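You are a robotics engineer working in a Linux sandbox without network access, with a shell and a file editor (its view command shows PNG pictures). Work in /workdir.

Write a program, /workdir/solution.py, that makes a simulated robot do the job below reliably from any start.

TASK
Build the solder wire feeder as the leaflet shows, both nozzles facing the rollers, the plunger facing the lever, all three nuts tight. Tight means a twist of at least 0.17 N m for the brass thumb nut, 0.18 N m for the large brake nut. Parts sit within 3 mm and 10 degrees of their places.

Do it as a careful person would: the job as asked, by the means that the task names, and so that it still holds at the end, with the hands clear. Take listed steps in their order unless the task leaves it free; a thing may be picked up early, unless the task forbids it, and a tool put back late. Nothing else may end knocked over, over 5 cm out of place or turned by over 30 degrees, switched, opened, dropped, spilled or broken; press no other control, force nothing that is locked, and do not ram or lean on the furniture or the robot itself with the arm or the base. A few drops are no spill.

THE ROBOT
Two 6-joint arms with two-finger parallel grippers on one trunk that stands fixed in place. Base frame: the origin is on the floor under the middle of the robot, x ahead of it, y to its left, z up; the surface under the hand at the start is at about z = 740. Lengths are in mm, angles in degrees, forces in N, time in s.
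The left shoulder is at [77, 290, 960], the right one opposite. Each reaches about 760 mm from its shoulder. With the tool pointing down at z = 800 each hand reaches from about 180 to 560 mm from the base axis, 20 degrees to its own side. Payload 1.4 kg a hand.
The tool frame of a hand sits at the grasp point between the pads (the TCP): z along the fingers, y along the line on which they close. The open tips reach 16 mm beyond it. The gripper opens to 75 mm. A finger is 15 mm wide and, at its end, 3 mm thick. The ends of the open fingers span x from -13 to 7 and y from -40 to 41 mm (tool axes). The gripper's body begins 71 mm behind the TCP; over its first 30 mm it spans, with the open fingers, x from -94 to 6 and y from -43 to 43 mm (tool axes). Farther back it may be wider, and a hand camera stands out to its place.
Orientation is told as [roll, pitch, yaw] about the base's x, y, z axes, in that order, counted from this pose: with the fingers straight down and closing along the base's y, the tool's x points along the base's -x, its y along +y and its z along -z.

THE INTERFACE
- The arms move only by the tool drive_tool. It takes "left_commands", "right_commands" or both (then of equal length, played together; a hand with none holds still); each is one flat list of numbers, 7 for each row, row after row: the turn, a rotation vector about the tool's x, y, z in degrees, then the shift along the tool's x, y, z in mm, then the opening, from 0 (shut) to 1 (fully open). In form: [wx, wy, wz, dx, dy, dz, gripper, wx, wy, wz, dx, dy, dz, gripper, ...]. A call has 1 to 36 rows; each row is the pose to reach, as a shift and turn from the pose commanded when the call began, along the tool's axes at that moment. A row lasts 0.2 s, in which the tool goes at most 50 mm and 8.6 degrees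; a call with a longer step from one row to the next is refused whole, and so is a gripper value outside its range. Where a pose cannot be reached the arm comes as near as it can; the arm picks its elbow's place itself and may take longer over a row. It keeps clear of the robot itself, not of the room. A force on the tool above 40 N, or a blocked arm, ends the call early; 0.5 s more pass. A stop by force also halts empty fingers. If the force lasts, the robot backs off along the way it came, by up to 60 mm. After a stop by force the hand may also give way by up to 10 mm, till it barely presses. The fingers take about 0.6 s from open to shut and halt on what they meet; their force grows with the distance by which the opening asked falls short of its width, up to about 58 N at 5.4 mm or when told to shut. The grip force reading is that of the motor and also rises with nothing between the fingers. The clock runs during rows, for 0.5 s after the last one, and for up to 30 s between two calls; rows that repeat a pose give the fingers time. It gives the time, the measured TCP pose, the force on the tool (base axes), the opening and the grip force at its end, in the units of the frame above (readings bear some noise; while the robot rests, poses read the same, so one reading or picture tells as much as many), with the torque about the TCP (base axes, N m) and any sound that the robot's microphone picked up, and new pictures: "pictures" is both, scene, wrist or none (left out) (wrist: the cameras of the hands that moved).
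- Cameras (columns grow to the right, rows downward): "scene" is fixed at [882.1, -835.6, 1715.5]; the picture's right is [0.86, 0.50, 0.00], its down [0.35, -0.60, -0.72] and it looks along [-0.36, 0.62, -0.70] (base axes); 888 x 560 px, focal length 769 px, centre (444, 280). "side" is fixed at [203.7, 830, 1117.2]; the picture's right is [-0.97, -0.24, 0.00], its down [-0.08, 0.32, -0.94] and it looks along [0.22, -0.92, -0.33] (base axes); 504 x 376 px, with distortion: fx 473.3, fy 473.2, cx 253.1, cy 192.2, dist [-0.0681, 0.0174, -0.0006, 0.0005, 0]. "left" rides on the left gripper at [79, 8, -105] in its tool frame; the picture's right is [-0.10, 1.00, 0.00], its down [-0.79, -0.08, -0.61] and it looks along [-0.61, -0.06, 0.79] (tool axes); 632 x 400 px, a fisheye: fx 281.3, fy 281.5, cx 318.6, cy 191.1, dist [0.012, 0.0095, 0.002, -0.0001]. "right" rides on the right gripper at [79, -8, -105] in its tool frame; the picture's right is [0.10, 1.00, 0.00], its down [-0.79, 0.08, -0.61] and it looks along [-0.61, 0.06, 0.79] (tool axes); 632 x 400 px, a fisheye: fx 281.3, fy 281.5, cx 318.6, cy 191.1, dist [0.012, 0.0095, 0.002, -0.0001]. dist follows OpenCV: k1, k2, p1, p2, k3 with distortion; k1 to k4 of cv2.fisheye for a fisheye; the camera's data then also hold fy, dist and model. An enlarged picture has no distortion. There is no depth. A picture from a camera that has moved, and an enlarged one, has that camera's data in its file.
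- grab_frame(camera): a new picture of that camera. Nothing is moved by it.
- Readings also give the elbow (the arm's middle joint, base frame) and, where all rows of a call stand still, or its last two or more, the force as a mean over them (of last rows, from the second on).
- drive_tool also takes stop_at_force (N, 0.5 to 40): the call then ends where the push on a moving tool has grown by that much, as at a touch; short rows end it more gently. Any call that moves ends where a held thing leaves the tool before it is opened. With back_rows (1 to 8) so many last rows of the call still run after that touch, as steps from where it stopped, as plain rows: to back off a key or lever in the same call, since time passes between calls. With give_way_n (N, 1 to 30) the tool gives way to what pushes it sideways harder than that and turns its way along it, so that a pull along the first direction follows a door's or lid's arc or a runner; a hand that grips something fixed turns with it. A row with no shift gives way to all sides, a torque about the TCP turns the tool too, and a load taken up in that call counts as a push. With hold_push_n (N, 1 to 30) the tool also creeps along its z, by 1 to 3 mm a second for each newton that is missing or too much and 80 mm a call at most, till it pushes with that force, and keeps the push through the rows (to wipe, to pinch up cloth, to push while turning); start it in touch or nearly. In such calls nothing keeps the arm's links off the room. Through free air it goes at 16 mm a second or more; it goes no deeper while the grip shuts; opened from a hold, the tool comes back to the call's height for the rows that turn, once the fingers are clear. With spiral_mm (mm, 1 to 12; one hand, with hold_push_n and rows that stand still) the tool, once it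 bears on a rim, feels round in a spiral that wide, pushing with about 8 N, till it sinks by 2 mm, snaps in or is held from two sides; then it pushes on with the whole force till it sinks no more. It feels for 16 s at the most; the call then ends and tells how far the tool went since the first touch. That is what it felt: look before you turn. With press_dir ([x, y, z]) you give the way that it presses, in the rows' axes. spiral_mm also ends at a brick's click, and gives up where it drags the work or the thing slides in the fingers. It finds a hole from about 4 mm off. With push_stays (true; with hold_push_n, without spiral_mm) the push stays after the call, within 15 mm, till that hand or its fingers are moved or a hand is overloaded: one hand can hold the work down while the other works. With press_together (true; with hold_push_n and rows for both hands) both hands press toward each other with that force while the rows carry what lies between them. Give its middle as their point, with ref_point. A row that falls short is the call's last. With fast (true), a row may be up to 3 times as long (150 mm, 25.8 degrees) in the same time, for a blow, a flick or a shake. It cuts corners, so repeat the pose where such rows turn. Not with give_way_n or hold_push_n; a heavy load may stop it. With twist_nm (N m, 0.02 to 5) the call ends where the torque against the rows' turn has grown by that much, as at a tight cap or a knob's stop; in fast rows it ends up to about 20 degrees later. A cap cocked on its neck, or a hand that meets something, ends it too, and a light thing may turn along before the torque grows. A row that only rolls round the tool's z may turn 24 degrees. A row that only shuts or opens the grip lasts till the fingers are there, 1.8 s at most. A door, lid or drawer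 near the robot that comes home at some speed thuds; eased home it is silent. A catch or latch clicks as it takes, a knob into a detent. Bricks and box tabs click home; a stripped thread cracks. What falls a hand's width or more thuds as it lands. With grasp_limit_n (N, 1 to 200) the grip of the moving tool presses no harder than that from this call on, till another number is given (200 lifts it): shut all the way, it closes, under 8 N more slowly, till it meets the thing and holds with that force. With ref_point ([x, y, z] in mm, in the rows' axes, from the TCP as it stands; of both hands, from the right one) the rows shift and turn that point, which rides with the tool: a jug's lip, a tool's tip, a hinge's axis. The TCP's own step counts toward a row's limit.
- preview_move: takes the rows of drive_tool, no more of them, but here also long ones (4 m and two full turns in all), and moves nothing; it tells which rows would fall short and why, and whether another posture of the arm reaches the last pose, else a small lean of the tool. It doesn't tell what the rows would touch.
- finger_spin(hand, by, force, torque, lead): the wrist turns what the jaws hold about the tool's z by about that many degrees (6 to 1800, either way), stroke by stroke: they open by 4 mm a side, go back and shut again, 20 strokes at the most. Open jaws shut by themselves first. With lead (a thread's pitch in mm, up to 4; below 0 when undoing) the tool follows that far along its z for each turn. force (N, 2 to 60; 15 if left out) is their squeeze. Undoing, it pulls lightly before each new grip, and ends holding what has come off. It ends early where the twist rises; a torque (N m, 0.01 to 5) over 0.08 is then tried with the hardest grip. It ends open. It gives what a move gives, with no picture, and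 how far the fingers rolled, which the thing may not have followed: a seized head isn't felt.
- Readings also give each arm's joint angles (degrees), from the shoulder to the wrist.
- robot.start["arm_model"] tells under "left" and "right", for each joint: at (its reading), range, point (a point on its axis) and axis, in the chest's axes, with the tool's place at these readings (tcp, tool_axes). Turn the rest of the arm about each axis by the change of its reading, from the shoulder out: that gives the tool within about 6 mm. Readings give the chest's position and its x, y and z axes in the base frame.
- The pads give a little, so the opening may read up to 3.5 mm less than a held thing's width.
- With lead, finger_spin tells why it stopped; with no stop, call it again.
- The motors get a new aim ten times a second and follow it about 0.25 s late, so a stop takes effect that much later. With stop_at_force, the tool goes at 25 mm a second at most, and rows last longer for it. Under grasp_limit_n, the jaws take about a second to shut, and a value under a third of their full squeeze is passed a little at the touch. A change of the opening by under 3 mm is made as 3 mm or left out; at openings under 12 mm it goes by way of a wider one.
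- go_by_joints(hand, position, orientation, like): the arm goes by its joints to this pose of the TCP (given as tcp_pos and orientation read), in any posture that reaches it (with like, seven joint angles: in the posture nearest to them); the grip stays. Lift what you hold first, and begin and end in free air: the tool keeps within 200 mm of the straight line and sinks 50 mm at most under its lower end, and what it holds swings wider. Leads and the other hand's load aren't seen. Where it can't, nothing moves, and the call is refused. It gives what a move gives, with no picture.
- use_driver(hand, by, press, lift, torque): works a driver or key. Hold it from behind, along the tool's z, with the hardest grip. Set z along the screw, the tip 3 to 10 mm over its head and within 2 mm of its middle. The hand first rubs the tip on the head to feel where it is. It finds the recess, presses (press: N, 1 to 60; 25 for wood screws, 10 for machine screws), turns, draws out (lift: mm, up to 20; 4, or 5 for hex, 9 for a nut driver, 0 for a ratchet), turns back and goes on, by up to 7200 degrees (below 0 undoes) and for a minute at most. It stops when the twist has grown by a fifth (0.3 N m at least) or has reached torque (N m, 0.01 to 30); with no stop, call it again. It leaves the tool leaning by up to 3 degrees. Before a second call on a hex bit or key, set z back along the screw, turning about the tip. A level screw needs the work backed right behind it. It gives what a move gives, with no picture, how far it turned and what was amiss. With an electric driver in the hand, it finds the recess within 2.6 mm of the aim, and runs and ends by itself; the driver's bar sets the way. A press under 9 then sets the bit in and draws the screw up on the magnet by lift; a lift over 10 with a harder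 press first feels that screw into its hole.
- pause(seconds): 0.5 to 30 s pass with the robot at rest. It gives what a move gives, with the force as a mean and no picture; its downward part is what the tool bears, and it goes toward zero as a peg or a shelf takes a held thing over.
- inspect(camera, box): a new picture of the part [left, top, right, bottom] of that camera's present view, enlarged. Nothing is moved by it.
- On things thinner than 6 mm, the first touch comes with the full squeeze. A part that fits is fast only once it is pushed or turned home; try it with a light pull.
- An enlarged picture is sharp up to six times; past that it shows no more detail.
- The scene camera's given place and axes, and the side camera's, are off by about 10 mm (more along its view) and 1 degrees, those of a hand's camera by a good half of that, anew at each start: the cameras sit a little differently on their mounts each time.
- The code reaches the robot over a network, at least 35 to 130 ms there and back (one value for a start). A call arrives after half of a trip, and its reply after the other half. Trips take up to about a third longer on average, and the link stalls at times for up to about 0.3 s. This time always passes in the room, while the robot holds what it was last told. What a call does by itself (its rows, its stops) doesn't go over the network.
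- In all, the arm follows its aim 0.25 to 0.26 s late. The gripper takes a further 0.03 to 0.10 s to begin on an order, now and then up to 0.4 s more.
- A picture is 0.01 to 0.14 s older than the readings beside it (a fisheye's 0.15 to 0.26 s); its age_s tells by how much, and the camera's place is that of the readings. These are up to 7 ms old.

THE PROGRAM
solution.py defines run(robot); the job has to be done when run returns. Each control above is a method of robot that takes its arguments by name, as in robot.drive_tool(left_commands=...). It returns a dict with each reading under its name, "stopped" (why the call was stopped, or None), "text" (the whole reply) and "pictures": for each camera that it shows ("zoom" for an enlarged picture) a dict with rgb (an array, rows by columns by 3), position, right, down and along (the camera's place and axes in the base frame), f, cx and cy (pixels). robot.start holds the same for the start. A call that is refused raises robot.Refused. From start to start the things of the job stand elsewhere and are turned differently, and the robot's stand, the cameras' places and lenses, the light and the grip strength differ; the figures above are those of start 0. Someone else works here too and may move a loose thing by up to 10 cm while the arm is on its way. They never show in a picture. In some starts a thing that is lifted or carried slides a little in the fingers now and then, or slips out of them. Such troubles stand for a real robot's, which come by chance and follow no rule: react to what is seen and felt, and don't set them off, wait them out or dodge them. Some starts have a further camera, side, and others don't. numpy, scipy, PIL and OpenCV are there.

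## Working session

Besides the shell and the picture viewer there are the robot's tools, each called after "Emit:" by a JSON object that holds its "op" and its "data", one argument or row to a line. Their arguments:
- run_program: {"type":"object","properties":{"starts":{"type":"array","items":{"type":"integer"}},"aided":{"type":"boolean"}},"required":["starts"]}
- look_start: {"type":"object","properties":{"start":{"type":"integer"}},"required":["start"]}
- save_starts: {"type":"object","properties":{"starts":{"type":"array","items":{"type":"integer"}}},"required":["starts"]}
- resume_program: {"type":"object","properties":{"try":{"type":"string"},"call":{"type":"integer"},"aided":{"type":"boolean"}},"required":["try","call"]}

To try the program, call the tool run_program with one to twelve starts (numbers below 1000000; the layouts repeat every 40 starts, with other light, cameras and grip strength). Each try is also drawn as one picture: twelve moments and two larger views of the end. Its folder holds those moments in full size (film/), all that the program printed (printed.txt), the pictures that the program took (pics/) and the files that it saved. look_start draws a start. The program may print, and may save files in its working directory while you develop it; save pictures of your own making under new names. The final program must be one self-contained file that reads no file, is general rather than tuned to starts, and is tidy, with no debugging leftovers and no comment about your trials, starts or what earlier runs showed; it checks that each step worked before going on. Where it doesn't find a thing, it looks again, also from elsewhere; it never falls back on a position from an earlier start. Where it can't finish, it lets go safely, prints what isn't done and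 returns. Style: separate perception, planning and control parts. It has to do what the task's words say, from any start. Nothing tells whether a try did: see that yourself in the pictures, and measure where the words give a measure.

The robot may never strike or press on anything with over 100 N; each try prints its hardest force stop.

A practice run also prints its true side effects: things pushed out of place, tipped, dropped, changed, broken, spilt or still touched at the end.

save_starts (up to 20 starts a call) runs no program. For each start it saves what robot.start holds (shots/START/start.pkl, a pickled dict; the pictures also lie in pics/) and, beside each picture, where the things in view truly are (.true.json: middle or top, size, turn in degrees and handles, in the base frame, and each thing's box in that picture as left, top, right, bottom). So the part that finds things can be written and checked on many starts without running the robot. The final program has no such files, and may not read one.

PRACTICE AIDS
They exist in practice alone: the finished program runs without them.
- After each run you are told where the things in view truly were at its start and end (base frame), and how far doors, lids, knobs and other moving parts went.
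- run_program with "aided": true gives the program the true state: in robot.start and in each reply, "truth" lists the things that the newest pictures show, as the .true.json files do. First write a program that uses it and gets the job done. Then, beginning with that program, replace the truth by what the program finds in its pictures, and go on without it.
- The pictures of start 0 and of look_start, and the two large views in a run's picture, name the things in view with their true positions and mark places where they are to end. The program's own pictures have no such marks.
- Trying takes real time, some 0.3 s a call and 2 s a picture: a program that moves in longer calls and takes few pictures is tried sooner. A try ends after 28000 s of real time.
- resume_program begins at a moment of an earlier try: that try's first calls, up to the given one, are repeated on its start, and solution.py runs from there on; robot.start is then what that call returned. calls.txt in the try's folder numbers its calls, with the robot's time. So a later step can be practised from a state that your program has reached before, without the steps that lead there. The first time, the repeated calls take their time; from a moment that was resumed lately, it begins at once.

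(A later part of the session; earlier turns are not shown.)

```bash
cd /workdir; cat src/h_skills*
```

```text
# =============================================================================
# Control: the job
# =============================================================================

# How far a part may sit from where it is thought to in the fingers: along and about the tool's axes.
FRESH_GRASP = (1.2, 0.5, 1.2, 1, 1.5, 2)
SAME_GRASP = (0.4, 0.3, 0.4, 0.1, 0.15, 0.1)
LIGHT_GRIP, FULL_GRIP = 25, 200     # limits of the squeeze, N
SNUG, TIGHT = 0.15, 0.45            # twist readings, N m: the twist asked, with room for the joints' friction


class Fitter:
    """Does the job with one arm at a time, the other parked."""

    def __init__(self, robot):
        self.arms = [Arm(robot, "left"), Arm(robot, "right")]
        self.world = World(self.arms)
        self.parked = set()
        self.leg = None             # the latest carry
        self.interrupted = False    # the latest action broke off, so a hand may be down among the things or shut

    def use(self, arm):
        """Clear the way for one arm."""
        for other in set(self.arms) - self.parked - {arm}:
            other.travel(park_pose(other), rest=0)
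        self.parked = set(self.arms) - {arm}

    # ----- finding things

    def view(self, arm, point, distance, turn=0.0):
        self.use(arm)
        arm.travel(view_pose(arm, np.array([*point[:2], COVER_RESTS]), distance, turn), jaws=arm.FULL_OPENING)

    def look_around(self, arm, wanted):
        picture = arm.look(np.array([(-0.55, -0.3, 1), (0.55, -0.3, 1)]))
        self.world.discover(arm, picture, [thing for thing in wanted if not thing.known])
        self.world.map_ground(arm, picture)

    def search(self, thing, *likely):
        """Look for a thing from one place after another: at the likely points, then ever farther from the first."""
        grid = itertools.product((330, 480, 620), (-400, -200, 0, 200, 400))
        points = [*likely, *sorted(grid, key=lambda point: norm(np.subtract(point, likely[0])))]
        for point, turn in itertools.product(points, (0, 45)):
            if thing.known:
                return
            arm = self.arms[0 if point[1] >= 0 else 1]
            self.view(arm, point, 340, turn * arm.side)
            self.look_around(arm, self.world.things if self.world.housing.known else [thing])
            if thing.known and thing.may_have_fallen:
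                self.view(arm, self.world.pose(thing)[:2, 3], 260, 20 * arm.side)
                if self.world.sight(arm, thing) is None:
                    thing.lose()
        if not thing.known:
            raise Failure(f"the {thing.kind.name} is nowhere to be seen")

    def survey(self):
        """Find the housing, calibrate each arm on it, then find the trays and all parts."""
        world = self.world
        for arm, tray in zip(self.arms, world.trays):
            middle = world.pose(world.housing)[:2, 3] if world.housing.known else (400, 0)
            self.view(arm, middle, 380)
            calibrated = world.sight_fingers(arm)
            if world.housing.known:
                world.sight_housing(arm)
            else:
                self.look_around(arm, [world.housing])
            self.search(world.housing, middle)
            for turn in (-65, 65):
                self.view(arm, world.pose(world.housing)[:2, 3], 270, turn * arm.side)
                calibrated = calibrated or world.sight_fingers(arm)
                world.sight_housing(arm)
            self.view(arm, (350, 130 * arm.side), 380)
            self.look_around(arm, [])
            self.view(arm, (490, 320 * arm.side), 400)
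            self.look_around(arm, [tray])
            if tray.known:
                self.view(arm, world.pose(tray)[:2, 3], 340)
            self.look_around(arm, [tray] + [part for part in world.parts if part.kind is not COVER])
        trays = [world.pose(tray)[:2, 3] for tray in world.trays if tray.known]
        for part in sorted(world.parts, key=lambda part: part.kind is not COVER):
            self.search(part, *(trays if trays and part.kind is not COVER else [(600, 0)]))
        return True

    # ----- carrying

    def find_again(self, arm, thing, expected):
        """A part's pose as the arm sees it now, if it still lies where the plan has it."""
        seen = self.world.sight(arm, thing)
        if seen is None:
            thing.lose()
            raise Setback(f"the {thing.kind.name} is not where it was")
        seen = alike(seen, expected, thing.kind)
        if norm(to_twist(inv(expected) @ seen)) > 14 or tilt_of(seen @ inv(expected)) > 5:
            raise Setback(f"the {thing.kind.name} does not lie as expected")
        return seen

    def reach_down(self, arm, goal, depth):
        """Line the fingers up just over a part, then lower them by depth along its sides."""
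        arm.glide(shift(z=depth + 5) @ goal, pace=5)
        arm.settle(shift(z=depth + 5) @ goal, 2.5)
        if arm.glide(goal, pace=4, touch=14) and (arm.tool - goal)[2, 3] > 3:
            raise Setback("the fingers met something on their way down")

    def pull(self, pull, thing):
        """Hook the cover by its far edge and draw it nearer, unless the close view calls for a new plan."""
        arm, expected = pull.arm, self.world.pose(thing)
        self.use(arm)
        arm.travel(shift(z=30) @ pull.start, jaws=0)
        offset = shift(*(self.find_again(arm, thing, expected) - expected)[:3, 3])
        if norm((self.world.pose(thing) - expected)[:3, 3]) > 4:
            return
        thing.moved = True
        self.reach_down(arm, offset @ pull.start, 10)
        note("hook", to_twist(inv(arm.tool) @ offset @ pull.start))
        arm.glide(offset @ pull.end, pace=2, free=False)
        note("hook end", (arm.tool - offset @ pull.end)[:3, 3])
        self.world.put(thing, pull.outcome, 4, 1, 6)
        arm.glide(shift(*0.2 * (pull.start - pull.end)[:3, 3]) @ shift(z=6) @ arm.tool, shift(z=30) @ arm.tool, pace=4)
        if self.world.sight(arm, thing) is None:
            thing.lose()
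        note("pulled", to_twist(inv(pull.outcome) @ alike(self.world.pose(thing), pull.outcome, COVER)))

    def pick(self, leg, thing):
        """Take a part up, and see how it sits in the fingers."""
        arm, kind = leg.arm, thing.kind
        self.use(arm)
        depth = apply(leg.start, kind.shape.points)[:, 2].max() - arm.underside(leg.start @ leg.grip.tool, leg.opening)
        arm.travel(shift(z=depth + 18) @ leg.start @ leg.grip.tool, jaws=leg.opening)
        seen = self.find_again(arm, thing, leg.start)
        self.reach_down(arm, seen @ leg.grip.tool, depth)
        note("reached", to_twist(inv(arm.tool) @ seen @ leg.grip.tool))
        seen = self.find_again(arm, thing, seen)
        note("seen", to_twist(inv(arm.tool) @ seen @ leg.grip.tool))
        arm.settle(seen @ leg.grip.tool, 1.6, 5)
        grasp, thing.moved = inv(arm.tool) @ seen, True
        arm.set_jaws(0, 3, grasp_limit_n=FULL_GRIP)
        note("closed", to_twist(grasp @ leg.grip.tool), arm.opening, arm.force)
        if not arm.is_shut_on(leg.grip.width):
            raise Setback(f"the fingers did not close on the {kind.name}")
        arm.held, arm.grasp = thing, shift(y=-(grasp @ leg.grip.tool)[1, 3]) @ grasp
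        arm.glide(shift(z=28) @ arm.tool)
        if arm.opening < 2 or not self.world.sight_held(arm, FRESH_GRASP):
            raise Setback(f"the {kind.name} did not come up in the fingers")
        note("grasp", to_twist(leg.grip.tool @ arm.grasp))

    def let_go(self, arm, room=8):
        arm.set_jaws(arm.opening + room, 2)
        arm.held = None
        arm.glide(shift(z=30) @ arm.tool, pace=6)

    def set_down(self, arm, pose, lean=np.eye(4)):
        """Put the held part down so that it comes to rest at a pose; with a lean, it settles the last of the way."""
        shape = arm.held.shape
        release = shift(z=shape.lowest(pose) - shape.lowest(pose @ lean)) @ pose @ lean
        arm.travel(shift(z=20) @ release @ inv(arm.grasp))
        self.world.sight_held(arm, SAME_GRASP)
        arm.glide(shift(z=-2.5) @ release @ inv(arm.grasp), pace=3, free=False)
        note("set down", to_twist(inv(release) @ arm.tool @ arm.grasp), arm.force)
        self.world.put(arm.held, pose, 2, 1, 2)
        self.let_go(arm, 12)

    # ----- fitting

    def sight_housing(self, arm):
        housing = self.world.sight_housing(arm)
        if housing is None:
            self.world.housing.lose()
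            raise Setback("the housing is not where it was")
        return housing

    def sight_seat(self, leg, step):
        """The seat of the held part as the arm sees it now."""
        arm, world = leg.arm, self.world
        housing = self.sight_housing(arm)
        if not world.sight_held(arm, SAME_GRASP):
            raise Setback(f"the {step.kind.name} is not in the fingers as it was")
        slide = to_twist(arm.grasp @ leg.grip.tool)
        if norm(slide[:3]) > 7 or norm(slide[3:]) > 15:
            raise Setback(f"the {step.kind.name} has slid in the fingers")
        seat = alike(housing @ step.seat, leg.end, step.kind)
        note("seat", to_twist(inv(seat) @ arm.tool @ arm.grasp), "slide", slide)
        return seat

    def misplacement(self, leg, step):
        """How far the held part is seen to be beside its seat, and above it."""
        seat = self.sight_seat(leg, step)
        pose = inv(seat) @ leg.arm.tool @ leg.arm.grasp
        return norm(pose[:2, 3]), apply(pose, step.kind.holes)[:, 2].max()

    def thread_on(self, leg, step, seat):
        """Lower the held part onto the tips of its pins. Tells whether they went in."""
        arm, tips = leg.arm, shift(z=step.entry) @ seat @ inv(leg.arm.grasp)
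        arm.settle(shift(z=3) @ tips, 1.5, 2)
        if norm((arm.tool - tips)[:2, 3]) > 4:
            return False
        arm.glide(shift(z=-4.5 if step.pitch else -6) @ tips, pace=2.5, free=False)
        note("plunge", to_twist(inv(seat @ shift(z=step.entry)) @ arm.tool @ arm.grasp), arm.force)
        if (tips - arm.tool)[2, 3] < (1 if step.pitch else 2.5):
            return False
        beside, above = self.misplacement(leg, step)
        note("CONTACT", step.kind.name, beside, above - step.entry)
        return step.entry - above > (max(0.6, beside - 0.3) if step.pitch else 3)

    def push_home(self, leg, step, seat):
        """Slide the held part down its pins. Tells whether it got to its seat."""
        arm = leg.arm
        for _ in range(3):
            arm.glide(shift(z=-2) @ seat @ inv(arm.grasp), pace=3, free=False, touch=10)
            note("down", to_twist(inv(seat) @ arm.tool @ arm.grasp), arm.force)
            if (arm.tool @ arm.grasp - seat)[2, 3] < 1.5:
                break
        beside, above = self.misplacement(leg, step)
        note("BOTTOM", step.kind.name, beside, above)
        return beside < 3 and above < 2

    def start_thread(self, leg, step, seat):
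        """Turn a nut that sits on the tip of its stud till the thread holds it. Tells whether it does."""
        arm, pose = leg.arm, shift(z=step.entry - 4) @ seat
        terrain = Terrain(self.world, arm.held)
        span = np.clip(free_turn(arm, terrain, pose, inv(arm.grasp), leg.grip.width + 8)[1][0], 20, 120)
        self.turn(arm, pose, inv(arm.grasp), 0, span, 8, free=False)
        beside, above = self.misplacement(leg, step)
        note("STARTED", step.kind.name, span, beside, above - step.entry)
        if step.entry - above > beside - 1.3:
            return True
        self.turn(arm, pose, inv(arm.grasp), span, -10, 8, free=False)
        return False

    def insert(self, leg, thing, step):
        """Put the held part in its place, trying anew where it lands on top of its pins."""
        arm, finish = leg.arm, self.start_thread if step.pitch else self.push_home
        arm.travel(shift(z=step.entry + 19) @ leg.end @ inv(arm.grasp))
        seat = self.sight_seat(leg, step)
        for attempt in range(20):
            arm.glide(shift(z=step.entry + 3) @ seat @ inv(arm.grasp), pace=4)
            aside = apply(rot_z(137 * attempt), (np.clip(0.25 * (attempt - 3), 0, 1.6), 0, 0))
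            seat = shift(*aside) @ self.sight_seat(leg, step)
            if self.thread_on(leg, step, seat) and finish(leg, step, seat):
                note("INSERTED", step.kind.name, attempt + 1)
                self.let_go(arm)
                arm.set_jaws(60)
                return self.check_seated(arm, thing, step, step.entry if step.pitch else 2)
        raise Setback(f"the {step.kind.name} does not go onto its place")

    def check_seated(self, arm, thing, step, height):
        """See that a part is on its pins, no more than height above its seat."""
        thing.seat = step.seat @ shift(z=height - 2)
        seen = self.world.sight_seated(arm, thing, step.seat, step.entry + 1)
        for turn in (0, -60, 60):
            if seen is None:
                self.view(arm, self.world.pose(thing)[:2, 3], 270, turn)
                seen = self.world.sight_seated(arm, thing, step.seat, step.entry + 1)
        if seen is None:
            self.world.put(thing, self.world.pose(thing), 1, 1, 1)
            thing.lose()
            raise Setback(f"the {step.kind.name} is not in its place")
        error = to_twist(inv(step.seat) @ alike(seen, step.seat, step.kind))
        note("seated", error, "eye", apply(inv(self.world.pose(thing)), arm.camera[:3, 3]))
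        if norm(error[:2]) > 3 or error[2] > height or norm(error[3:]) > 7:
            self.world.put(thing, self.world.pose(self.world.housing) @ seen, 1, 1, 2)
            raise Setback(f"the {step.kind.name} does not sit right")

    # ----- nuts

    def turn(self, arm, pose, tool, start, end, pace, **options):
        """Take the hand round a nut's axis, clockwise from one angle to another; more slowly the more it is tilted."""
        pace = min(pace, 170 / max(180 - tilt_of(tool), 1))
        angles = np.linspace(start, end, int(abs(end - start) / pace) + 2)[1:]
        return arm.follow(arm.joints_for(pose @ rot_z(-angles) @ tool), fast=pace > 8, **options)

    def tighten(self, arm, pose, tool, span):
        """Turn on with a hard grip, little by little. Tells whether the twist got high enough."""
        arm.set_jaws(0, grasp_limit_n=FULL_GRIP)
        angle = 0
        while angle < min(span, 90):
            step = np.clip((TIGHT - arm.torque[2]) / 0.04, 3, 9)
            self.turn(arm, pose, tool, angle, angle + step, 5, free=False)
            angle += step
            note("tighten", angle, arm.torque, arm.force, arm.opening)
            if arm.torque[2] > TIGHT:
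                return True
        return False

    def screw_down(self, thing, step):
        """Spin a started nut down with a light grip, stroke by stroke, and tighten it when it is snug."""
        stroke = plan_stroke(self.world, thing, step)
        if stroke is None:
            raise Failure(f"no hand can turn the {step.kind.name}")
        arm, tool, wide = stroke.arm, stroke.grip.tool, stroke.grip.width + 12
        note("stroke", arm.name, stroke.span, 180 - tilt_of(tool))
        self.use(arm)
        arm.travel(shift(z=step.entry + 28) @ stroke.start @ tool, jaws=wide)
        seat = alike(self.sight_housing(arm) @ step.seat, stroke.start, step.kind)
        height, snug, tight = (thing.seat - step.seat)[2, 3], False, False
        self.reach_down(arm, shift(z=height) @ seat @ tool, 12)
        while height > -3:
            pose = shift(z=max(height, 0)) @ seat
            arm.settle(pose @ tool, 2.2, 2)
            if snug or height < -1:
                snug, tight = False, self.tighten(arm, pose, tool, stroke.span)
            else:
                arm.set_jaws(0, grasp_limit_n=LIGHT_GRIP)
                snug = self.turn(arm, pose, tool, 0, stroke.span, 21, free=False, rest=0, twist_nm=SNUG)
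            turned = wrap(-yaw_of(inv(pose) @ arm.tool @ inv(tool)) - 120) + 120
            note("turned", turned, height, bool(snug), arm.torque, arm.opening, (arm.tool - pose @ rot_z(-turned) @ tool)[:3, 3])
            if not arm.is_shut_on(stroke.grip.width):
                raise Setback(f"the fingers have lost the {step.kind.name}")
            if tight:
                self.let_go(arm, 12)
                return self.check_seated(arm, thing, step, 2)
            height -= step.pitch * max(turned, 30) / 360
            thing.seat = shift(z=max(height, 0)) @ step.seat
            arm.set_jaws(wide)
            self.turn(arm, shift(z=max(height, 0)) @ seat, tool, turned, 0, 21)
        raise Setback(f"the {step.kind.name} does not get tight")

    # ----- the leaflet

    def carry(self, thing, step):
        """Bring a loose part to its seat, or one stage nearer to it."""
        world, terrain = self.world, Terrain(self.world, thing)
        leg = plan_leg(world, terrain, thing, step, world.pose(thing))
        pull = plan_pull(world, terrain, thing, step) if thing.kind is COVER else None
        note("leg", leg, *((pull.arm.name, pull.cost) if pull else ()))
        if pull and not (leg and leg.cost < pull.cost):
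            return self.pull(pull, thing)
        if leg is None:
            thing.lose()
            raise Setback(f"no hand can take the {thing.kind.name} where it lies")
        self.leg = leg
        try:
            self.pick(leg, thing)
            if leg.final:
                self.insert(leg, thing, step)
            else:
                self.set_down(leg.arm, leg.end, leg.grip.lean)
        except Setback:
            thing.misses[leg.arm, leg.grip] += 1
            raise

    def advance(self, thing, step):
        """Do what a part needs next. Tells whether it is fitted."""
        for wanted in (self.world.housing, thing):
            self.search(wanted, self.world.pose(wanted)[:2, 3])
        if thing.seat is None:
            self.carry(thing, step)
        if thing.seat is not None and step.pitch:
            self.screw_down(thing, step)
        return thing.seat is not None

    def recover(self):
        """Empty the hands and lift them after a setback."""
        for arm in self.arms:
            thing = arm.held
            if thing and arm.opening > 2:
                self.set_down(arm, plan_put_back(self.world, self.leg, thing))
            elif arm not in self.parked:
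                if thing:
                    self.world.put(thing, arm.tool @ arm.grasp, 1, 1, 1)
                self.let_go(arm)
            if thing:
                thing.lose()

    def persist(self, action, tries):
        """Repeat an action till it tells that it is done, recovering from each setback."""
        for _ in range(tries):
            try:
                if self.interrupted:
                    self.recover()
                self.interrupted = True
                done, self.interrupted = action(), False
                if done:
                    return
            except Setback as setback:
                print(f"Setback: {setback}.")
        raise Failure("too many setbacks")

    def fit(self, step):
        thing = next(part for part in self.world.parts if part.kind is step.kind and not part.done)
        self.persist(lambda: self.advance(thing, step), 20)
        self.world.finish(thing)

    def withdraw(self):
        """Park both hands clear of the feeder."""
        self.use(None)
        return True


def run(robot):
    """Build the feeder; if that cannot be finished, let go and tell what is left."""
    fitter = Fitter(robot)
    try:
        try:
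            fitter.persist(fitter.survey, 3)
            for step in LEAFLET:
                fitter.fit(step)
        finally:
            fitter.persist(fitter.withdraw, 4)
    except Failure as failure:
        print(f"Stopped: {failure}.")
    left = [part.kind.name for part in fitter.world.parts if not part.done]
    print(f"Not fitted: {', '.join(left)}." if left else "The feeder is built and its three nuts are tight.")
```

```bash
cd /workdir; sed -n 405,466p runs/032_start275/log.txt | grep -v "stops so far" | cut -c1-260
```

```text
[368 562s 1161r] stroke right 220 10.00
[373 582s 1180r]     fit#191 sight_housing BASE9 s=0.89 n=629
[378 591s 1198r] turned 216.68 6.00 False [-0.02 -0.1   0.02] 23.90 [ 0.02  0.05 -0.68]
[382 602s 1223r] turned 216.40 5.40 False [0.09 0.02 0.07] 23.70 [-0.01 -0.2  -1.48]
[387 612s 1243r] turned 218.07 4.80 False [ 0.01 -0.09  0.06] 23.90 [-0.22  0.96  0.27]
[391 623s 1263r] turned 216.59 4.19 False [-0.02  0.14  0.09] 23.90 [-0.31 -0.67 -0.99]
[397 634s 1281r] turned 216.66 3.59 False [-0.08 -0.15  0.06] 23.70 [-0.11 -0.68 -0.56]
[401 644s 1297r] turned 216.50 2.99 False [0.   0.02 0.07] 23.70 [ 0.12 -0.52 -1.44]
[407 656s 1316r] turned 216.58 2.39 False [ 0.02 -0.11  0.03] 23.90 [-0.15  0.37 -0.18]
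[411 666s 1336r] turned 218.30 1.78 False [0.05 0.11 0.06] 23.70 [-0.02  0.22 -0.7 ]
[416 676s 1356r] turned 216.61 1.18 False [ 0.05 -0.08  0.03] 23.70 [-0.75  0.92 -1.12]
[421 687s 1375r]   TEXT drive_tool stopped in row 13 (right hand): the torque grew by the amount asked; the commanded pose is now the measured one
[421 687s 1375r] turned 190.86 0.58 True [-0.05  0.05 -0.31] 23.70 [ 0.11 -0.73  0.14]
[425 694s 1385r] tighten 9.00 [ 0.04 -0.11  0.53] [-4.5 -3.5 -0.3] 23.70
[425 694s 1385r] turned 5.49 0.05 False [ 0.04 -0.11  0.53] 23.70 [ 0.31 -0.1  -0.34]
[428 697s 1391r]     fit#192 sight_housing BASE9 s=0.88 n=652
[429 697s 1394r]     fit#193 sight_seated BRASS_NUT s=0.92 n=218
[429 697s 1394r] seated [-0.02 -0.12 -0.23 -0.19  0.12  0.  ] eye [ 20.47 -97.63 143.99]
[429 697s 1394r] ===== step 10 brass nut checkpoint 429
[429 697s 1394r] leg left w25 tilt30 tip[0. 0. 7.] final=True cost2.54 to[530. -68. 806.] q[ 15.  34. 117.   3.  88.  -2.]->[38. 63. 45. 45. 92.  5.]
[433 713s 1409r]     fit#194 sight BRASS_NUT s=0.96 n=226
[435 717s 1412r] reached [-0.92 -1.12 -0.45  0.07 -0.02  0.29]
[436 717s 1415r]     fit#195 sight BRASS_NUT s=0.96 n=229
[436 717s 1415r] seen [-0.38 -1.14  0.24  0.07 -0.01  0.3 ]
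[437 719s 1417r] closed [-0.38 -1.14  0.24  0.07 -0.01  0.3 ] 23.70 [-1.4  0.2  2.1]
[439 720s 1422r]     fit#196 sight_held BRASS_NUT s=0.98 n=178
[439 720s 1422r] grasp [ 0.14  0.06  0.73 -0.09  0.5  -0.29]
[441 726s 1433r]     fit#197 sight_housing BASE10 s=0.91 n=708
[442 726s 1436r]     fit#198 sight_held BRASS_NUT s=0.98 n=176
[442 726s 1436r] seat [-0.25 -1.45 30.56  0.03 -0.18 -0.06] slide [-0.65  0.11 -0.54  0.21  0.48  0.21]
[444 729s 1443r]     fit#199 sight_housing BASE10 s=0.95 n=786
[445 729s 1445r]     fit#200 sight_held BRASS_NUT s=0.99 n=182
[445 729s 1445r] seat [ 0.1   0.67  8.27 -0.07  0.4   0.06] slide [-0.65  0.11 -0.54  0.21  0.5   0.21]
[448 733s 1456r] plunge [-0.57 -0.23 -1.5  -0.01  0.   -0.01] [-6.2  5.8 -1.1]
[449 733s 1459r]     fit#201 sight_housing BASE10 s=0.95 n=798
[450 733s 1464r]     fit#202 sight_held BRASS_NUT s=0.99 n=179
[450 733s 1464r] seat [-0.13 -0.11  6.21 -0.04 -0.21  0.01] slide [-0.53  0.12 -0.65  0.24  0.3   0.2 ]
[450 733s 1464r] CONTACT brass nut 0.17 -1.79
[452 736s 1473r]     fit#203 sight_housing BASE10 s=0.91 n=834
[453 736s 1476r]     fit#204 sight_held BRASS_NUT s=0.99 n=181
[453 736s 1476r] seat [ -0.31   0.08   5.94   0.02   0.09 -24.43] slide [-0.61  0.11 -0.57  0.25  0.28  0.19]
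[453 736s 1476r] STARTED brass nut 25 0.32 -2.06
[453 736s 1476r] INSERTED brass nut 1
[457 740s 1484r]     fit#205 sight_housing BASE10 s=0.91 n=801
[458 740s 1487r]     fit#206 sight_seated BRASS_NUT s=0.98 n=238
[458 740s 1487r] seated [ 0.92 -1.52  8.98 -0.19 -0.26 -0.  ] eye [ -5.56 128.97  99.68]
[458 740s 1487r] PRINT Setback: the brass nut does not sit right.
[460 744s 1490r] leg right w25 tilt20 tip[0. 0. 7.] final=True cost2.11 to[530. -68. 806.] q[27. 53. 60. 49. 91. -1.]->[27. 53. 62. 47. 91. -1.]
[464 760s 1505r]     fit#207 sight BRASS_NUT s=0.95 n=217
[468 766s 1511r] reached [ 0.55 -0.17 -0.43 -0.    0.22  0.02]
[469 766s 1513r]     fit#208 sight BRASS_NUT s=0.96 n=228
[469 766s 1513r] seen [ 1.3   0.28  0.29 -0.01  0.24  0.01]
[470 767s 1516r] closed [ 1.3   0.28  0.29 -0.01  0.24  0.01] 23.70 [-7.1 -3.4  0.4]
[472 769s 1525r]     fit#209 sight_held BRASS_NUT s=0.95 n=165
[472 769s 1525r] grasp [ 0.05 -0.16 -0.2   0.01 -5.69 -0.  ]
[474 773s 1540r]     fit#210 sight_housing BASE10 s=0.06 n=20
[474 773s 1540r]     fit#211 sight_housing BASE10 s=0.43 n=269
[474 773s 1540r] PRINT Setback: the housing is not where it was.
[475 777s 1557r] PRINT Setback: the right arm was stopped on its way.
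[476 781s 1570r] PRINT Setback: the right arm was stopped on its way.
```

```bash
cd /workdir; cat src/g_arm*; cat src/e_world*
```

```text
# =============================================================================
# Control: one arm
# =============================================================================

class Setback(Exception):
    """A step did not work out; it may when tried again."""


class Failure(Exception):
    """The job cannot be finished."""


class Arm:
    """An arm with its hand camera. Its poses are the readings, corrected by what is known of their errors."""

    FULL_OPENING = 75.0
    SMALLEST_MOVE = np.array([0.04, 0.06, 0.1, 0.1, 0.1, 0.2])

    def __init__(self, robot, name):
        self.robot, self.name, self.side = robot, name, 1 if name == "left" else -1
        self.lens = robot.start["pictures"][name]
        self.errors = np.zeros(12)
        self.play = np.zeros(6)
        self.aim = self._read_pose(robot.start)
        self.aim_doubt = 1.0
        self.joints = inverse(self.side, self.aim)
        self.jaws = self.FULL_OPENING
        self.held = None
        self.grasp = np.eye(4)
        axes = np.transpose([self.lens[axis] for axis in ("right", "down", "along")])
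        self.given_mount = inv(self.aim) @ make_pose(axes, self.lens["position"])
        self._read(robot.start)

    def _call(self, control, **arguments):
        try:
            return control(**arguments)
        except self.robot.Refused as refusal:
            raise Setback(f"the robot refused a call ({refusal})") from refusal

    # ----- readings

    def _read_pose(self, reply):
        turn = Rotation.from_euler("xyz", reply[f"{self.name}_orientation"], degrees=True)
        return make_pose(turn.as_matrix(), reply[f"{self.name}_tcp_pos"]) @ DOWN

    def _read(self, reply):
        self._pass_through(inverse(self.side, self._read_pose(reply)))
        self.opening = reply[f"{self.name}_opening"]
        self.force = np.array(reply[f"{self.name}_contact_force"])
        self.torque = np.array(reply[f"{self.name}_ft_torque"])

    def _pass_through(self, joints):
        self.play = np.clip(self.play + (joints - self.joints) / BACKLASH, -1, 1)
        self.joints = joints

    def tool_at(self, joints, errors=None):
        return forward(self.side, joints + sag(joints) + (self.errors if errors is None else errors)[:6])

    def camera_with(self, errors):
        return self.tool_at(self.joints - BACKLASH * self.play, errors) @ self.given_mount @ from_twist(errors[6:])

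    @property
    def mount(self):
        return self.given_mount @ from_twist(self.errors[6:])

    @property
    def tool(self):
        return self.tool_at(self.joints - BACKLASH * self.play)

    @property
    def camera(self):
        return self.tool @ self.mount

    def joints_for(self, tools):
        """The readings at which the tool truly has these poses."""
        joints = inverse(self.side, tools, self.errors[:6])
        return joints - sag(joints) - self.errors[:6]

    def room_at(self, tools):
        return joint_room(inverse(self.side, tools, self.errors[:6]) - self.errors[:6])

    # ----- camera

    def look(self, points, border=6):
        """An enlarged picture that takes in these points of the camera's frame."""
        lens = self.lens
        radius = np.maximum(norm(points[:, :2], axis=1), 1e-6)
        angle = np.arctan2(radius, points[:, 2])
        angle *= 1 + lens["dist"][0] * angle ** 2
        pixels = lens["f"] * points[:, :2] * (angle / radius)[:, None] + (lens["cx"], lens["cy"])
        rows, columns = np.shape(lens["rgb"])[:2]
        first, last = np.array([columns / 2 - 210, 0]), np.array([columns / 2 + 210, rows])
        low, high = np.clip([pixels.min(0) - border, pixels.max(0) + border], first, last)
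        half = np.clip((high - low).max() / 2, 53, 170)
        middle = np.clip((low + high) / 2, first + half, last - half)
        box = [float(v) for v in np.r_[middle - half, middle + half]]
        return Picture(self._call(self.robot.inspect, camera=self.name, box=box)["pictures"]["zoom"])

    # ----- motion

    def follow(self, path, jaws=None, rest=2, free=True, **options):
        """Drive through postures, one a row, leading each joint by its friction and backlash.

        free tells that the hand touches nothing on the way. Gives the reason for a stop, if there was one.
        """
        self.jaws = self.jaws if jaws is None else min(jaws, self.FULL_OPENING)
        motors, aims, play, links = [self.joints], [], self.play, self.joints - BACKLASH * self.play
        for joints in path:
            way = np.clip((joints - links) / self.SMALLEST_MOVE, -1, 1)
            play, links = np.where(np.abs(way) == 1, (way, joints), (play, links))
            motors.append(joints + BACKLASH * play)
            aims.append(forward(self.side, motors[-1] + FRICTION_LAG * way))
        most = 25 if options.get("fast") else 8.4
        aims = [row for a, b in zip([self.aim] + aims, aims) for row in between(a, b, 48, most)]
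        self.aim_doubt += 0.1 + 0.1 * len(aims)
        for first in range(0, len(aims), 32):
            line = [self.aim] + aims[first:first + 32]
            reply = self._drive(line[1:] + [aims[-1]] * rest * (first + 32 >= len(aims)), **options)
            if reply["stopped"]:
                self._read(reply)
                pose = self._read_pose(reply)
                self.aim = pose if "measured" in reply["stopped"] else nearest_on(line, pose)
                self.aim_doubt += 2
                return reply["stopped"]
        for joints in motors[:-1]:
            self._pass_through(joints)
        self._read(reply)
        if free and rest:
            self._trim_aim(self.joints - motors[-4:][0])
        return None

    def _trim_aim(self, moved):
        """The motors' aim wanders; what friction does not explain of their lag is put down to that."""
        aimed = inverse(self.side, self.aim)
        lag = aimed - self.joints
        lag -= np.where(np.abs(moved) > 0.15, FRICTION_LAG * np.sign(moved), np.clip(lag, -FRICTION_LAG, FRICTION_LAG))
        self.aim_doubt /= 1 + self.aim_doubt
        self.aim = forward(self.side, aimed - self.aim_doubt * lag)

    def _drive(self, aims, **stops):
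        rows = np.c_[np.roll(to_twist(inv(self.aim) @ np.array(aims)), 3, axis=1),
                     np.full(len(aims), self.jaws / self.FULL_OPENING)]
        reply = self._call(self.robot.drive_tool, **{f"{self.name}_commands": rows.ravel().tolist()}, **stops)
        self.aim = aims[-1]
        return reply

    def set_jaws(self, opening, rows=1, **options):
        self.jaws = min(opening, self.FULL_OPENING)
        self._read(self._drive([self.aim] * rows, **options))

    def is_shut_on(self, width):
        """Whether the jaws have halted on a thing of this width, allowing for the give of the pads."""
        return abs(self.opening + 1.3 - width) < 3

    def glide(self, *goals, pace=8.0, touch=None, **options):
        """Move the tool along straight lines, pace mm a row, or till it touches something with so many newtons."""
        tools = [pose for a, b in zip([self.tool, *goals], goals) for pose in between(a, b, pace)]
        path = self.joints_for(np.array(tools))
        if touch:
            options["stop_at_force"] = touch if path[:, 2].min() > STRETCHED else 2.5 * touch
        return self.follow(path, **options)

    def settle(self, goal, tolerance, tries=3):
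        """Correct the tool's place until it is near a goal."""
        for _ in range(tries):
            if norm((self.tool - goal)[:3, 3] * (1, 1, 0.7)) < tolerance:
                break
            self.glide(goal)

    def underside(self, tool, opening=0.0):
        """Height of the lowest point of the fingers and of what they hold."""
        points = FINGERTIP + np.outer((0.5, -0.5), (0, opening, 0))
        if self.held:
            points = np.vstack([points, apply(self.grasp, self.held.shape.points)])
        return apply(tool, points)[:, 2].min()

    def travel(self, goal, **options):
        """Go up, swing over and come down to a pose."""
        for _ in range(3):
            tool, opening = self.tool, self.opening
            up, over = (shift(z=max(CRUISE - self.underside(pose), 0)) @ pose for pose in (tool, goal))
            tools = between(tool, up, 18) + swing(self.side, up, over) + between(over, goal, 14) + [goal] * 4
            path = self.joints_for(np.array(tools))
            # A braking arm coasts through the play of its first joint: overshoot and ease back, so the play is known.
            path[-7:, 0] += np.sign(path[-1, 0] - self.joints[0]) * np.array([0.6, 0.6, 0.6, 0.6, 0.4, 0.2, 0])
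            if not self.follow(path, **options):
                return
            if self.held and self.opening < opening - 3:
                raise Setback(f"the {self.held.kind.name} has slipped")
            if self.joints[2] > STRETCHED + 10:
                break
        raise Setback(f"the {self.name} arm was stopped on its way")
# =============================================================================
# Perception: where the things are, and how the arms' readings err
# =============================================================================

class Thing:
    """One thing on the table, and what has become of it."""

    def __init__(self, kind, slot):
        self.kind = kind
        self.shape = kind.shape     # the housing's grows with the parts that are done
        self.slot = slot            # of its x, y, z and yaw in the world's state
        self.lie = np.eye(4)        # how it is tilted, after that yaw
        self.seat = None            # its pose on the housing, once it is fitted
        self.known = self.moved = self.done = False
        self.misses = Counter()     # how often each arm and grip has failed with it

    def lose(self):
        self.known, self.moved, self.seat = False, True, None

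    @property
    def may_have_fallen(self):
        return self.moved and len(self.kind.falls) > 0


def identify(picture, thing, place, doubt, blockers):
    """The best fit of a thing over a place on the floor, and that one of its kind's lies which it has."""
    kind, found = thing.kind, []
    yaws = {360: (0, 180), 90: range(0, 90, 18)}.get(kind.symmetry, (0,))
    lies, tries = kind.lies[:1], 300 if kind in (BASE, COVER) else 30
    if thing.may_have_fallen:
        lies, yaws, tries = kind.lies, range(0, 360, 18), 12
    for lie in lies:
        fit = locate(picture, thing.shape, place @ rot_z(np.array(yaws)) @ lie, carried(doubt, lie), blockers, tries)
        found.append((fit if found else right_way_round(picture, kind, fit, blockers, 0), lie))
    best = max(found, key=lambda item: item[0].evidence)
    return best if best[0].evidence > 1.1 * found[0][0].evidence else found[0]


class World:
    """A Kalman filter over the things' places and each arm's joint offsets and camera mount."""

    ARM_SPREAD = (0.8, 0.8, 0.8, 2.5, 2.5, 2.5, 3, 3, 6, 0.5, 0.5, 0.5)     # six joints, then the mount's twist

    def __init__(self, arms):
        kinds = [BASE, TRAY, TRAY] + [step.kind for step in LEAFLET]
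        self.arms = arms
        self.things = [Thing(kind, 12 * len(arms) + 4 * k + np.arange(4)) for k, kind in enumerate(kinds)]
        self.housing, self.trays, self.parts = self.things[0], self.things[1:3], self.things[3:]
        self.covariance = np.diag(np.square(self.ARM_SPREAD * len(arms) + (0.0,) * 4 * len(kinds)))
        self.state = np.zeros(len(self.covariance))
        for k, arm in enumerate(arms):
            arm.errors = self.state[12 * k:12 * k + 12]
        self.cover, self.cover_rests = self.things[kinds.index(COVER)], None
        self.ground = np.stack(np.meshgrid(*[np.arange(*span, 5.0) for span in WORKSPACE], TABLE), -1)[:, :, 0]
        self.bare = np.zeros(self.ground.shape[:2], bool)

    def pose(self, thing, state=None):
        if thing.seat is not None:
            return self.pose(self.housing, state) @ thing.seat
        x, y, z, yaw = (self.state if state is None else state)[thing.slot]
        return shift(x, y, z) @ rot_z(yaw) @ thing.lie

    def put(self, thing, pose, across, up, yaw):
        """Set a thing's place anew, with its spread."""
        thing.known, thing.seat = True, None
        thing.lie = inv(levelled(pose)) @ pose if tilt_of(pose) > 4 else np.eye(4)
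        self.state[thing.slot] = *pose[:3, 3], yaw_of(pose)
        self.covariance[thing.slot] = self.covariance[:, thing.slot] = 0
        self.loosen(thing, across, up, yaw)

    def loosen(self, thing, across, up, yaw):
        self.covariance[thing.slot, thing.slot] += np.square([across, across, up, yaw])

    def finish(self, thing):
        thing.done = True
        self.housing.shape = self.housing.shape.joined(thing.shape, thing.seat)

    def standing(self):
        return [thing for thing in self.things
                if thing.known and not thing.done and all(arm.held is not thing for arm in self.arms)]

    def blockers(self, arm, subject, housing=None):
        """All that can hide the subject from the arm's camera; housing is its pose there, if just seen."""
        view, tool = inv(arm.camera), inv(arm.mount)
        housing = view @ self.pose(self.housing) if housing is None else housing
        found = gripper_blockers(tool, arm.opening, 0.6 if subject is arm.held else 1.2) + [(BEAM, view, 5)]
        if arm.held not in (None, subject):
            found.append((arm.held.shape, tool @ arm.grasp, 1.5))
        for thing in self.standing():
            if thing is not subject and thing.kind is not TRAY:
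                pose = housing if thing is self.housing else view @ self.pose(thing)
                found.append((thing.shape, pose, 1.5 if subject is self.housing else -0.7))
        return found

    def _expect(self, predict):
        """A pose that follows from the state, its slopes and its covariance."""
        guess = predict(self.state)
        slopes = to_twist(inv(guess) @ [predict(self.state + step) for step in 0.01 * np.eye(len(self.state))]).T / 0.01
        return guess, slopes, slopes @ self.covariance @ slopes.T

    def _learn(self, predict, fit, noise):
        """Correct the state by a fit of a pose that follows from it."""
        guess, slopes, spread = self._expect(predict)
        gain = self.covariance @ slopes.T @ inv(np.eye(6) + fit.information @ (spread + noise))
        self.state += gain @ (fit.information @ to_twist(inv(guess) @ fit.pose) + fit.pull)
        self.covariance -= gain @ fit.information @ slopes @ self.covariance
        self.covariance = (self.covariance + self.covariance.T) / 2 + 1e-4 * np.eye(len(self.state))
        if self.cover.known and not self.cover.moved:
            self.cover_rests = self.pose(self.cover)

    def _seen_by(self, arm, thing):
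        return lambda state: inv(arm.camera_with(state[12 * self.arms.index(arm):][:12])) @ self.pose(thing, state)

    def _noise(self, thing, pose):
        own = spread_of(0.6, 0.6, 0.15, 0.15) if thing is self.housing else spread_of(1.2, 1.2, 1.0, 1.0)
        return own + carried(spread_of(0.2, 0.004 * norm(pose[:3, 3]), 0.1, 0.1), pose)

    def sight_fingers(self, arm):
        """Learn from the fingers' outline how the camera sits on the hand."""
        def predict(state):
            return inv(arm.given_mount @ from_twist(state[12 * self.arms.index(arm):][6:12]))

        shape = finger_outline(arm.opening)
        guess, _, spread = self._expect(predict)
        fit = locate(arm.look(apply(guess, shape.points)), shape, [guess], 1.5 * spread, tries=300)
        if fit.support > 0.7:
            self._learn(predict, fit, spread_of(0.1, 0.1, 0.1, 0.1))
        return fit.support > 0.7

    def sight_housing(self, arm):
        """Look at the housing where it is expected. Gives its pose as this arm sees it now, or None."""
        housing, picture = self.housing, None
        predict = self._seen_by(arm, housing)
        for across, yaw, tries, enough in ((0.2, 0.1, 8, 0.72), (6, 4, 200, 0.6)):
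            self.loosen(housing, across, 0, yaw)
            guess, _, spread = self._expect(predict)
            picture = picture or arm.look(apply(guess, housing.shape.points), 22)
            noise = self._noise(housing, guess)
            fit = locate(picture, housing.shape, [guess], 2 * (spread + noise), self.blockers(arm, housing), tries)
            if fit.support > enough and fit.count > 40:
                self._learn(predict, fit, noise)
                return arm.camera @ fit.pose
        return None

    def sight(self, arm, part):
        """Look at a loose part where it is expected. Gives its pose as this arm sees it now, or None."""
        predict, blockers, fit = self._seen_by(arm, part), self.blockers(arm, part), None
        self.loosen(part, 1, 0, 2)
        guess, _, spread = self._expect(predict)
        picture, noise = arm.look(apply(guess, part.shape.points), 22), self._noise(part, guess)
        for widening, tries in (((0, 0, 0, 0), 20), ((7, 1, 0, 17), 150), ((9, 4, 9, 14), 2000)):
            doubt = 2 * (spread + noise) + carried(spread_of(*widening), part.lie)
            other = locate(picture, part.shape, [guess], doubt, blockers, tries)
            if tilt_of(part.lie) < 20:
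                other = right_way_round(picture, part.kind, other, blockers, 12)
            if fit is None or other.support > fit.support + 0.04 and other.evidence > fit.evidence:
                fit = other
            if fit.support > 0.84:
                break
        if fit.support < 0.66 or fit.count < 40:
            return None
        seen, expected = arm.camera @ fit.pose, self.pose(part)
        if tilt_of(seen @ inv(expected)) < 5:
            seen = levelled(seen, expected)
        if norm(to_twist(inv(expected) @ seen)) > 5:
            self.put(part, seen, 10, 3, 10)
        self._learn(predict, fit, noise)
        return seen

    def sight_held(self, arm, doubt):
        """Measure how the held part sits in the fingers. Tells whether it is there, as far as can be seen."""
        shape, guess, blockers = arm.held.shape, inv(arm.mount) @ arm.grasp, self.blockers(arm, arm.held)
        picture = arm.look(apply(guess, shape.points), 28)
        if len(Outline(picture, shape, guess, blockers)) < 60:
            return arm.opening > 2
        for spread, tries in ((doubt, 12), ((4, 0.7, 4, 2, 12, 3), 200)):
            middle = shift(*-apply(arm.grasp, (0, 0, arm.held.kind.top))) @ arm.grasp
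            spread = carried(np.diag(np.square(spread)), middle) + spread_of(0, 0, 0, spread[4])
            fit = locate(picture, shape, [guess], spread, blockers, tries)
            if fit.support > (0.7 if tries < 100 else 0.55) and fit.count > 35:
                spin = 0 if arm.held.kind.symmetry else yaw_of(inv(guess) @ fit.pose)
                arm.grasp = arm.mount @ fit.pose @ rot_z(-spin)
                return True
        return False

    def sight_seated(self, arm, thing, seat, rise=3.0):
        """A part's pose on the housing, looked for at its seat and above it; None if it is not there."""
        housing = self.sight_housing(arm)
        if housing is None:
            return None
        housing, shape = inv(arm.camera) @ housing, thing.kind.shape
        guesses = [housing @ seat @ shift(z=z) for z in np.arange(0, rise, 4.0)]
        picture = arm.look(np.vstack([apply(guess, shape.points) for guess in guesses]), 14)
        blockers = self.blockers(arm, thing, housing)
        fit = locate(picture, shape, guesses, spread_of(0.7, 2, 1.5, 2), blockers, 25)
        fit = right_way_round(picture, thing.kind, fit, blockers, 15)
        return inv(housing) @ fit.pose if fit.support > 0.55 and fit.count > 30 else None

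    def discover(self, arm, picture, wanted):
        """Search a picture for the wanted things, and check each find in a closer one."""
        for kind, fallen in dict.fromkeys((thing.kind, thing.may_have_fallen) for thing in wanted):
            missing = [thing for thing in wanted if (thing.kind, thing.may_have_fallen) == (kind, fallen)]
            for place in self._candidates(arm, picture, missing[0]):
                if self._is_vacant(kind, place) and self._confirm(arm, picture, missing[-1], place):
                    missing.pop()
                if not missing:
                    break

    def _candidates(self, arm, picture, thing):
        """Places where the picture may show a thing. One that may have fallen is looked for on the deck, too."""
        kind, view = thing.kind, inv(arm.camera)
        floor = shift(z={BASE: DECK, TRAY: TABLE, COVER: COVER_RESTS}.get(kind, TRAY_FLOOR))
        if not thing.may_have_fallen:
            yield from (floor @ place for place in scan(picture, kind, view @ floor))
            return
        tiles, blockers, deck = lattice(*WORKSPACE, TILE)[:, 0], self.blockers(arm, thing), shift(z=DECK)
        yield from (floor @ place for place in scan_fallen(picture, kind, view @ floor, tiles, blockers))
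        places = scan_fallen(picture, kind, view @ deck, tiles[self._over_housing(tiles, 0.7 * TILE)], blockers)
        yield from (deck @ place for place in places if self._over_housing(place[:3, 3]))

    def _over_housing(self, points, margin=0.0):
        return (np.abs(apply(inv(self.pose(self.housing)), points)) < HOUSING.points.max(0) + margin)[..., :2].all(-1)

    def _is_vacant(self, kind, place):
        rivals = [other for other in (self.trays if kind is TRAY else self.parts) if other.known]
        return all(norm((self.pose(other) - place)[:2, 3]) > (150 if kind is TRAY else 13) for other in rivals)

    def _confirm(self, arm, picture, thing, place):
        """Tell whether a thing is at a place; if so, note how it lies."""
        kind, predict, blockers = thing.kind, self._seen_by(arm, thing), self.blockers(arm, thing)
        up = {BASE: 0.3, TRAY: 0.3, COVER: 6}.get(kind, 2)
        self.put(thing, place, 2 if thing.may_have_fallen else 8, up, 5)
        thing.known = False
        guess, _, spread = self._expect(predict)
        noise, may_lean = self._noise(thing, guess), kind is COVER and thing.moved
        doubt = 1.5 * (spread + noise) + spread_of(0, 0, 9 * may_lean, 0)
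        fit, lie = identify(picture, thing, guess, doubt, blockers)
        if fit.support < 0.5:
            return False
        closer = arm.look(apply(fit.pose, thing.shape.points), 12)
        fit, lie = identify(closer, thing, fit.pose @ inv(lie), doubt / 2, blockers)
        spots = closer.project(apply(fit.pose, [(*spot, z) for spot in kind.spots for z in (kind.top, kind.top / 2)]))
        whole = len(Outline(closer, thing.shape, fit.pose))
        if (fit.support < (0.77 if kind is TRAY else 0.68) or fit.count < max(0.5 * whole, 55 if thing.moved else 30)
                or not closer.has_colour(spots, kind.colour).any()):
            return False
        seen = arm.camera @ fit.pose
        note("found", kind.name, seen[:3, 3], seen[2, :3], fit.support, fit.count, whole)
        self.put(thing, seen if may_lean else shift(*place[:3, 3]) @ rot_z(yaw_of(seen @ inv(lie))) @ lie, 100, up, 30)
        self._learn(predict, fit, 4 * noise)
        return True

    def map_ground(self, arm, picture):
        """Note where the picture shows the table's own colour."""
        pixels = picture.project(apply(inv(arm.camera), self.ground))
        shown = picture.shows(pixels)
        for thing in self.standing():
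            local = apply(inv(self.pose(thing)), self.ground)[..., :2]
            shown &= (np.abs(local) > thing.kind.shape.points[:, :2].max(0)).any(-1)
        if shown.any():
            colours = picture.colours(pixels) + 1
            tint = colours / colours.sum(-1, keepdims=True)
            self.bare |= shown & (norm(tint - np.median(tint[shown], axis=0), axis=-1) < 0.045)
```

```bash
cd /workdir/dev; python3 fv.py 3 0.6 032_start275 204 205 206 207 208 209; cd ..; dev/L 032 275 451 475 200 | grep -v "stops so far" | head -60
```

```text
[452] fit#203 sight_housing BASE10 s=0.91 n=834
[453] fit#204 sight_held BRASS_NUT s=0.99 n=181
[453] seat [ -0.31 0.08 5.94 0.02 0.09 -24.43] slide [-0.61 0.11 -0.57 0.25 0.28 0.19]
[453] STARTED brass nut 25 0.32 -2.06
[453] INSERTED brass nut 1
[457] fit#205 sight_housing BASE10 s=0.91 n=801
[458] fit#206 sight_seated BRASS_NUT s=0.98 n=238
[458] seated [ 0.92 -1.52 8.98 -0.19 -0.26 -0. ] eye [ -5.56 128.97 99.68]
[458] PRINT Setback: the brass nut does not sit right.
[460] leg right w25 tilt20 tip[0. 0. 7.] final=True cost2.11 to[530. -68. 806.] q[27. 53. 60. 49. 91. -1.]->[27. 53. 62. 47. 91. -1.]
[464] fit#207 sight BRASS_NUT s=0.95 n=217
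[468] reached [ 0.55 -0.17 -0.43 -0. 0.22 0.02]
[469] fit#208 sight BRASS_NUT s=0.96 n=228
[469] seen [ 1.3 0.28 0.29 -0.01 0.24 0.01]
[470] closed [ 1.3 0.28 0.29 -0.01 0.24 0.01] 23.70 [-7.1 -3.4 0.4]
[472] fit#209 sight_held BRASS_NUT s=0.95 n=165
[472] grasp [ 0.05 -0.16 -0.2 0.01 -5.69 -0. ]
[474] fit#210 sight_housing BASE10 s=0.06 n=20
[474] fit#211 sight_housing BASE10 s=0.43 n=269
[474] PRINT Setback: the housing is not where it was.
[475] TEXT drive_tool  | stop 17 (right hand): the force on the tool passed its limit at 49 N (the readings are from after the stop); 
[475] PRINT Setback: the right arm was stopped on its way.
```

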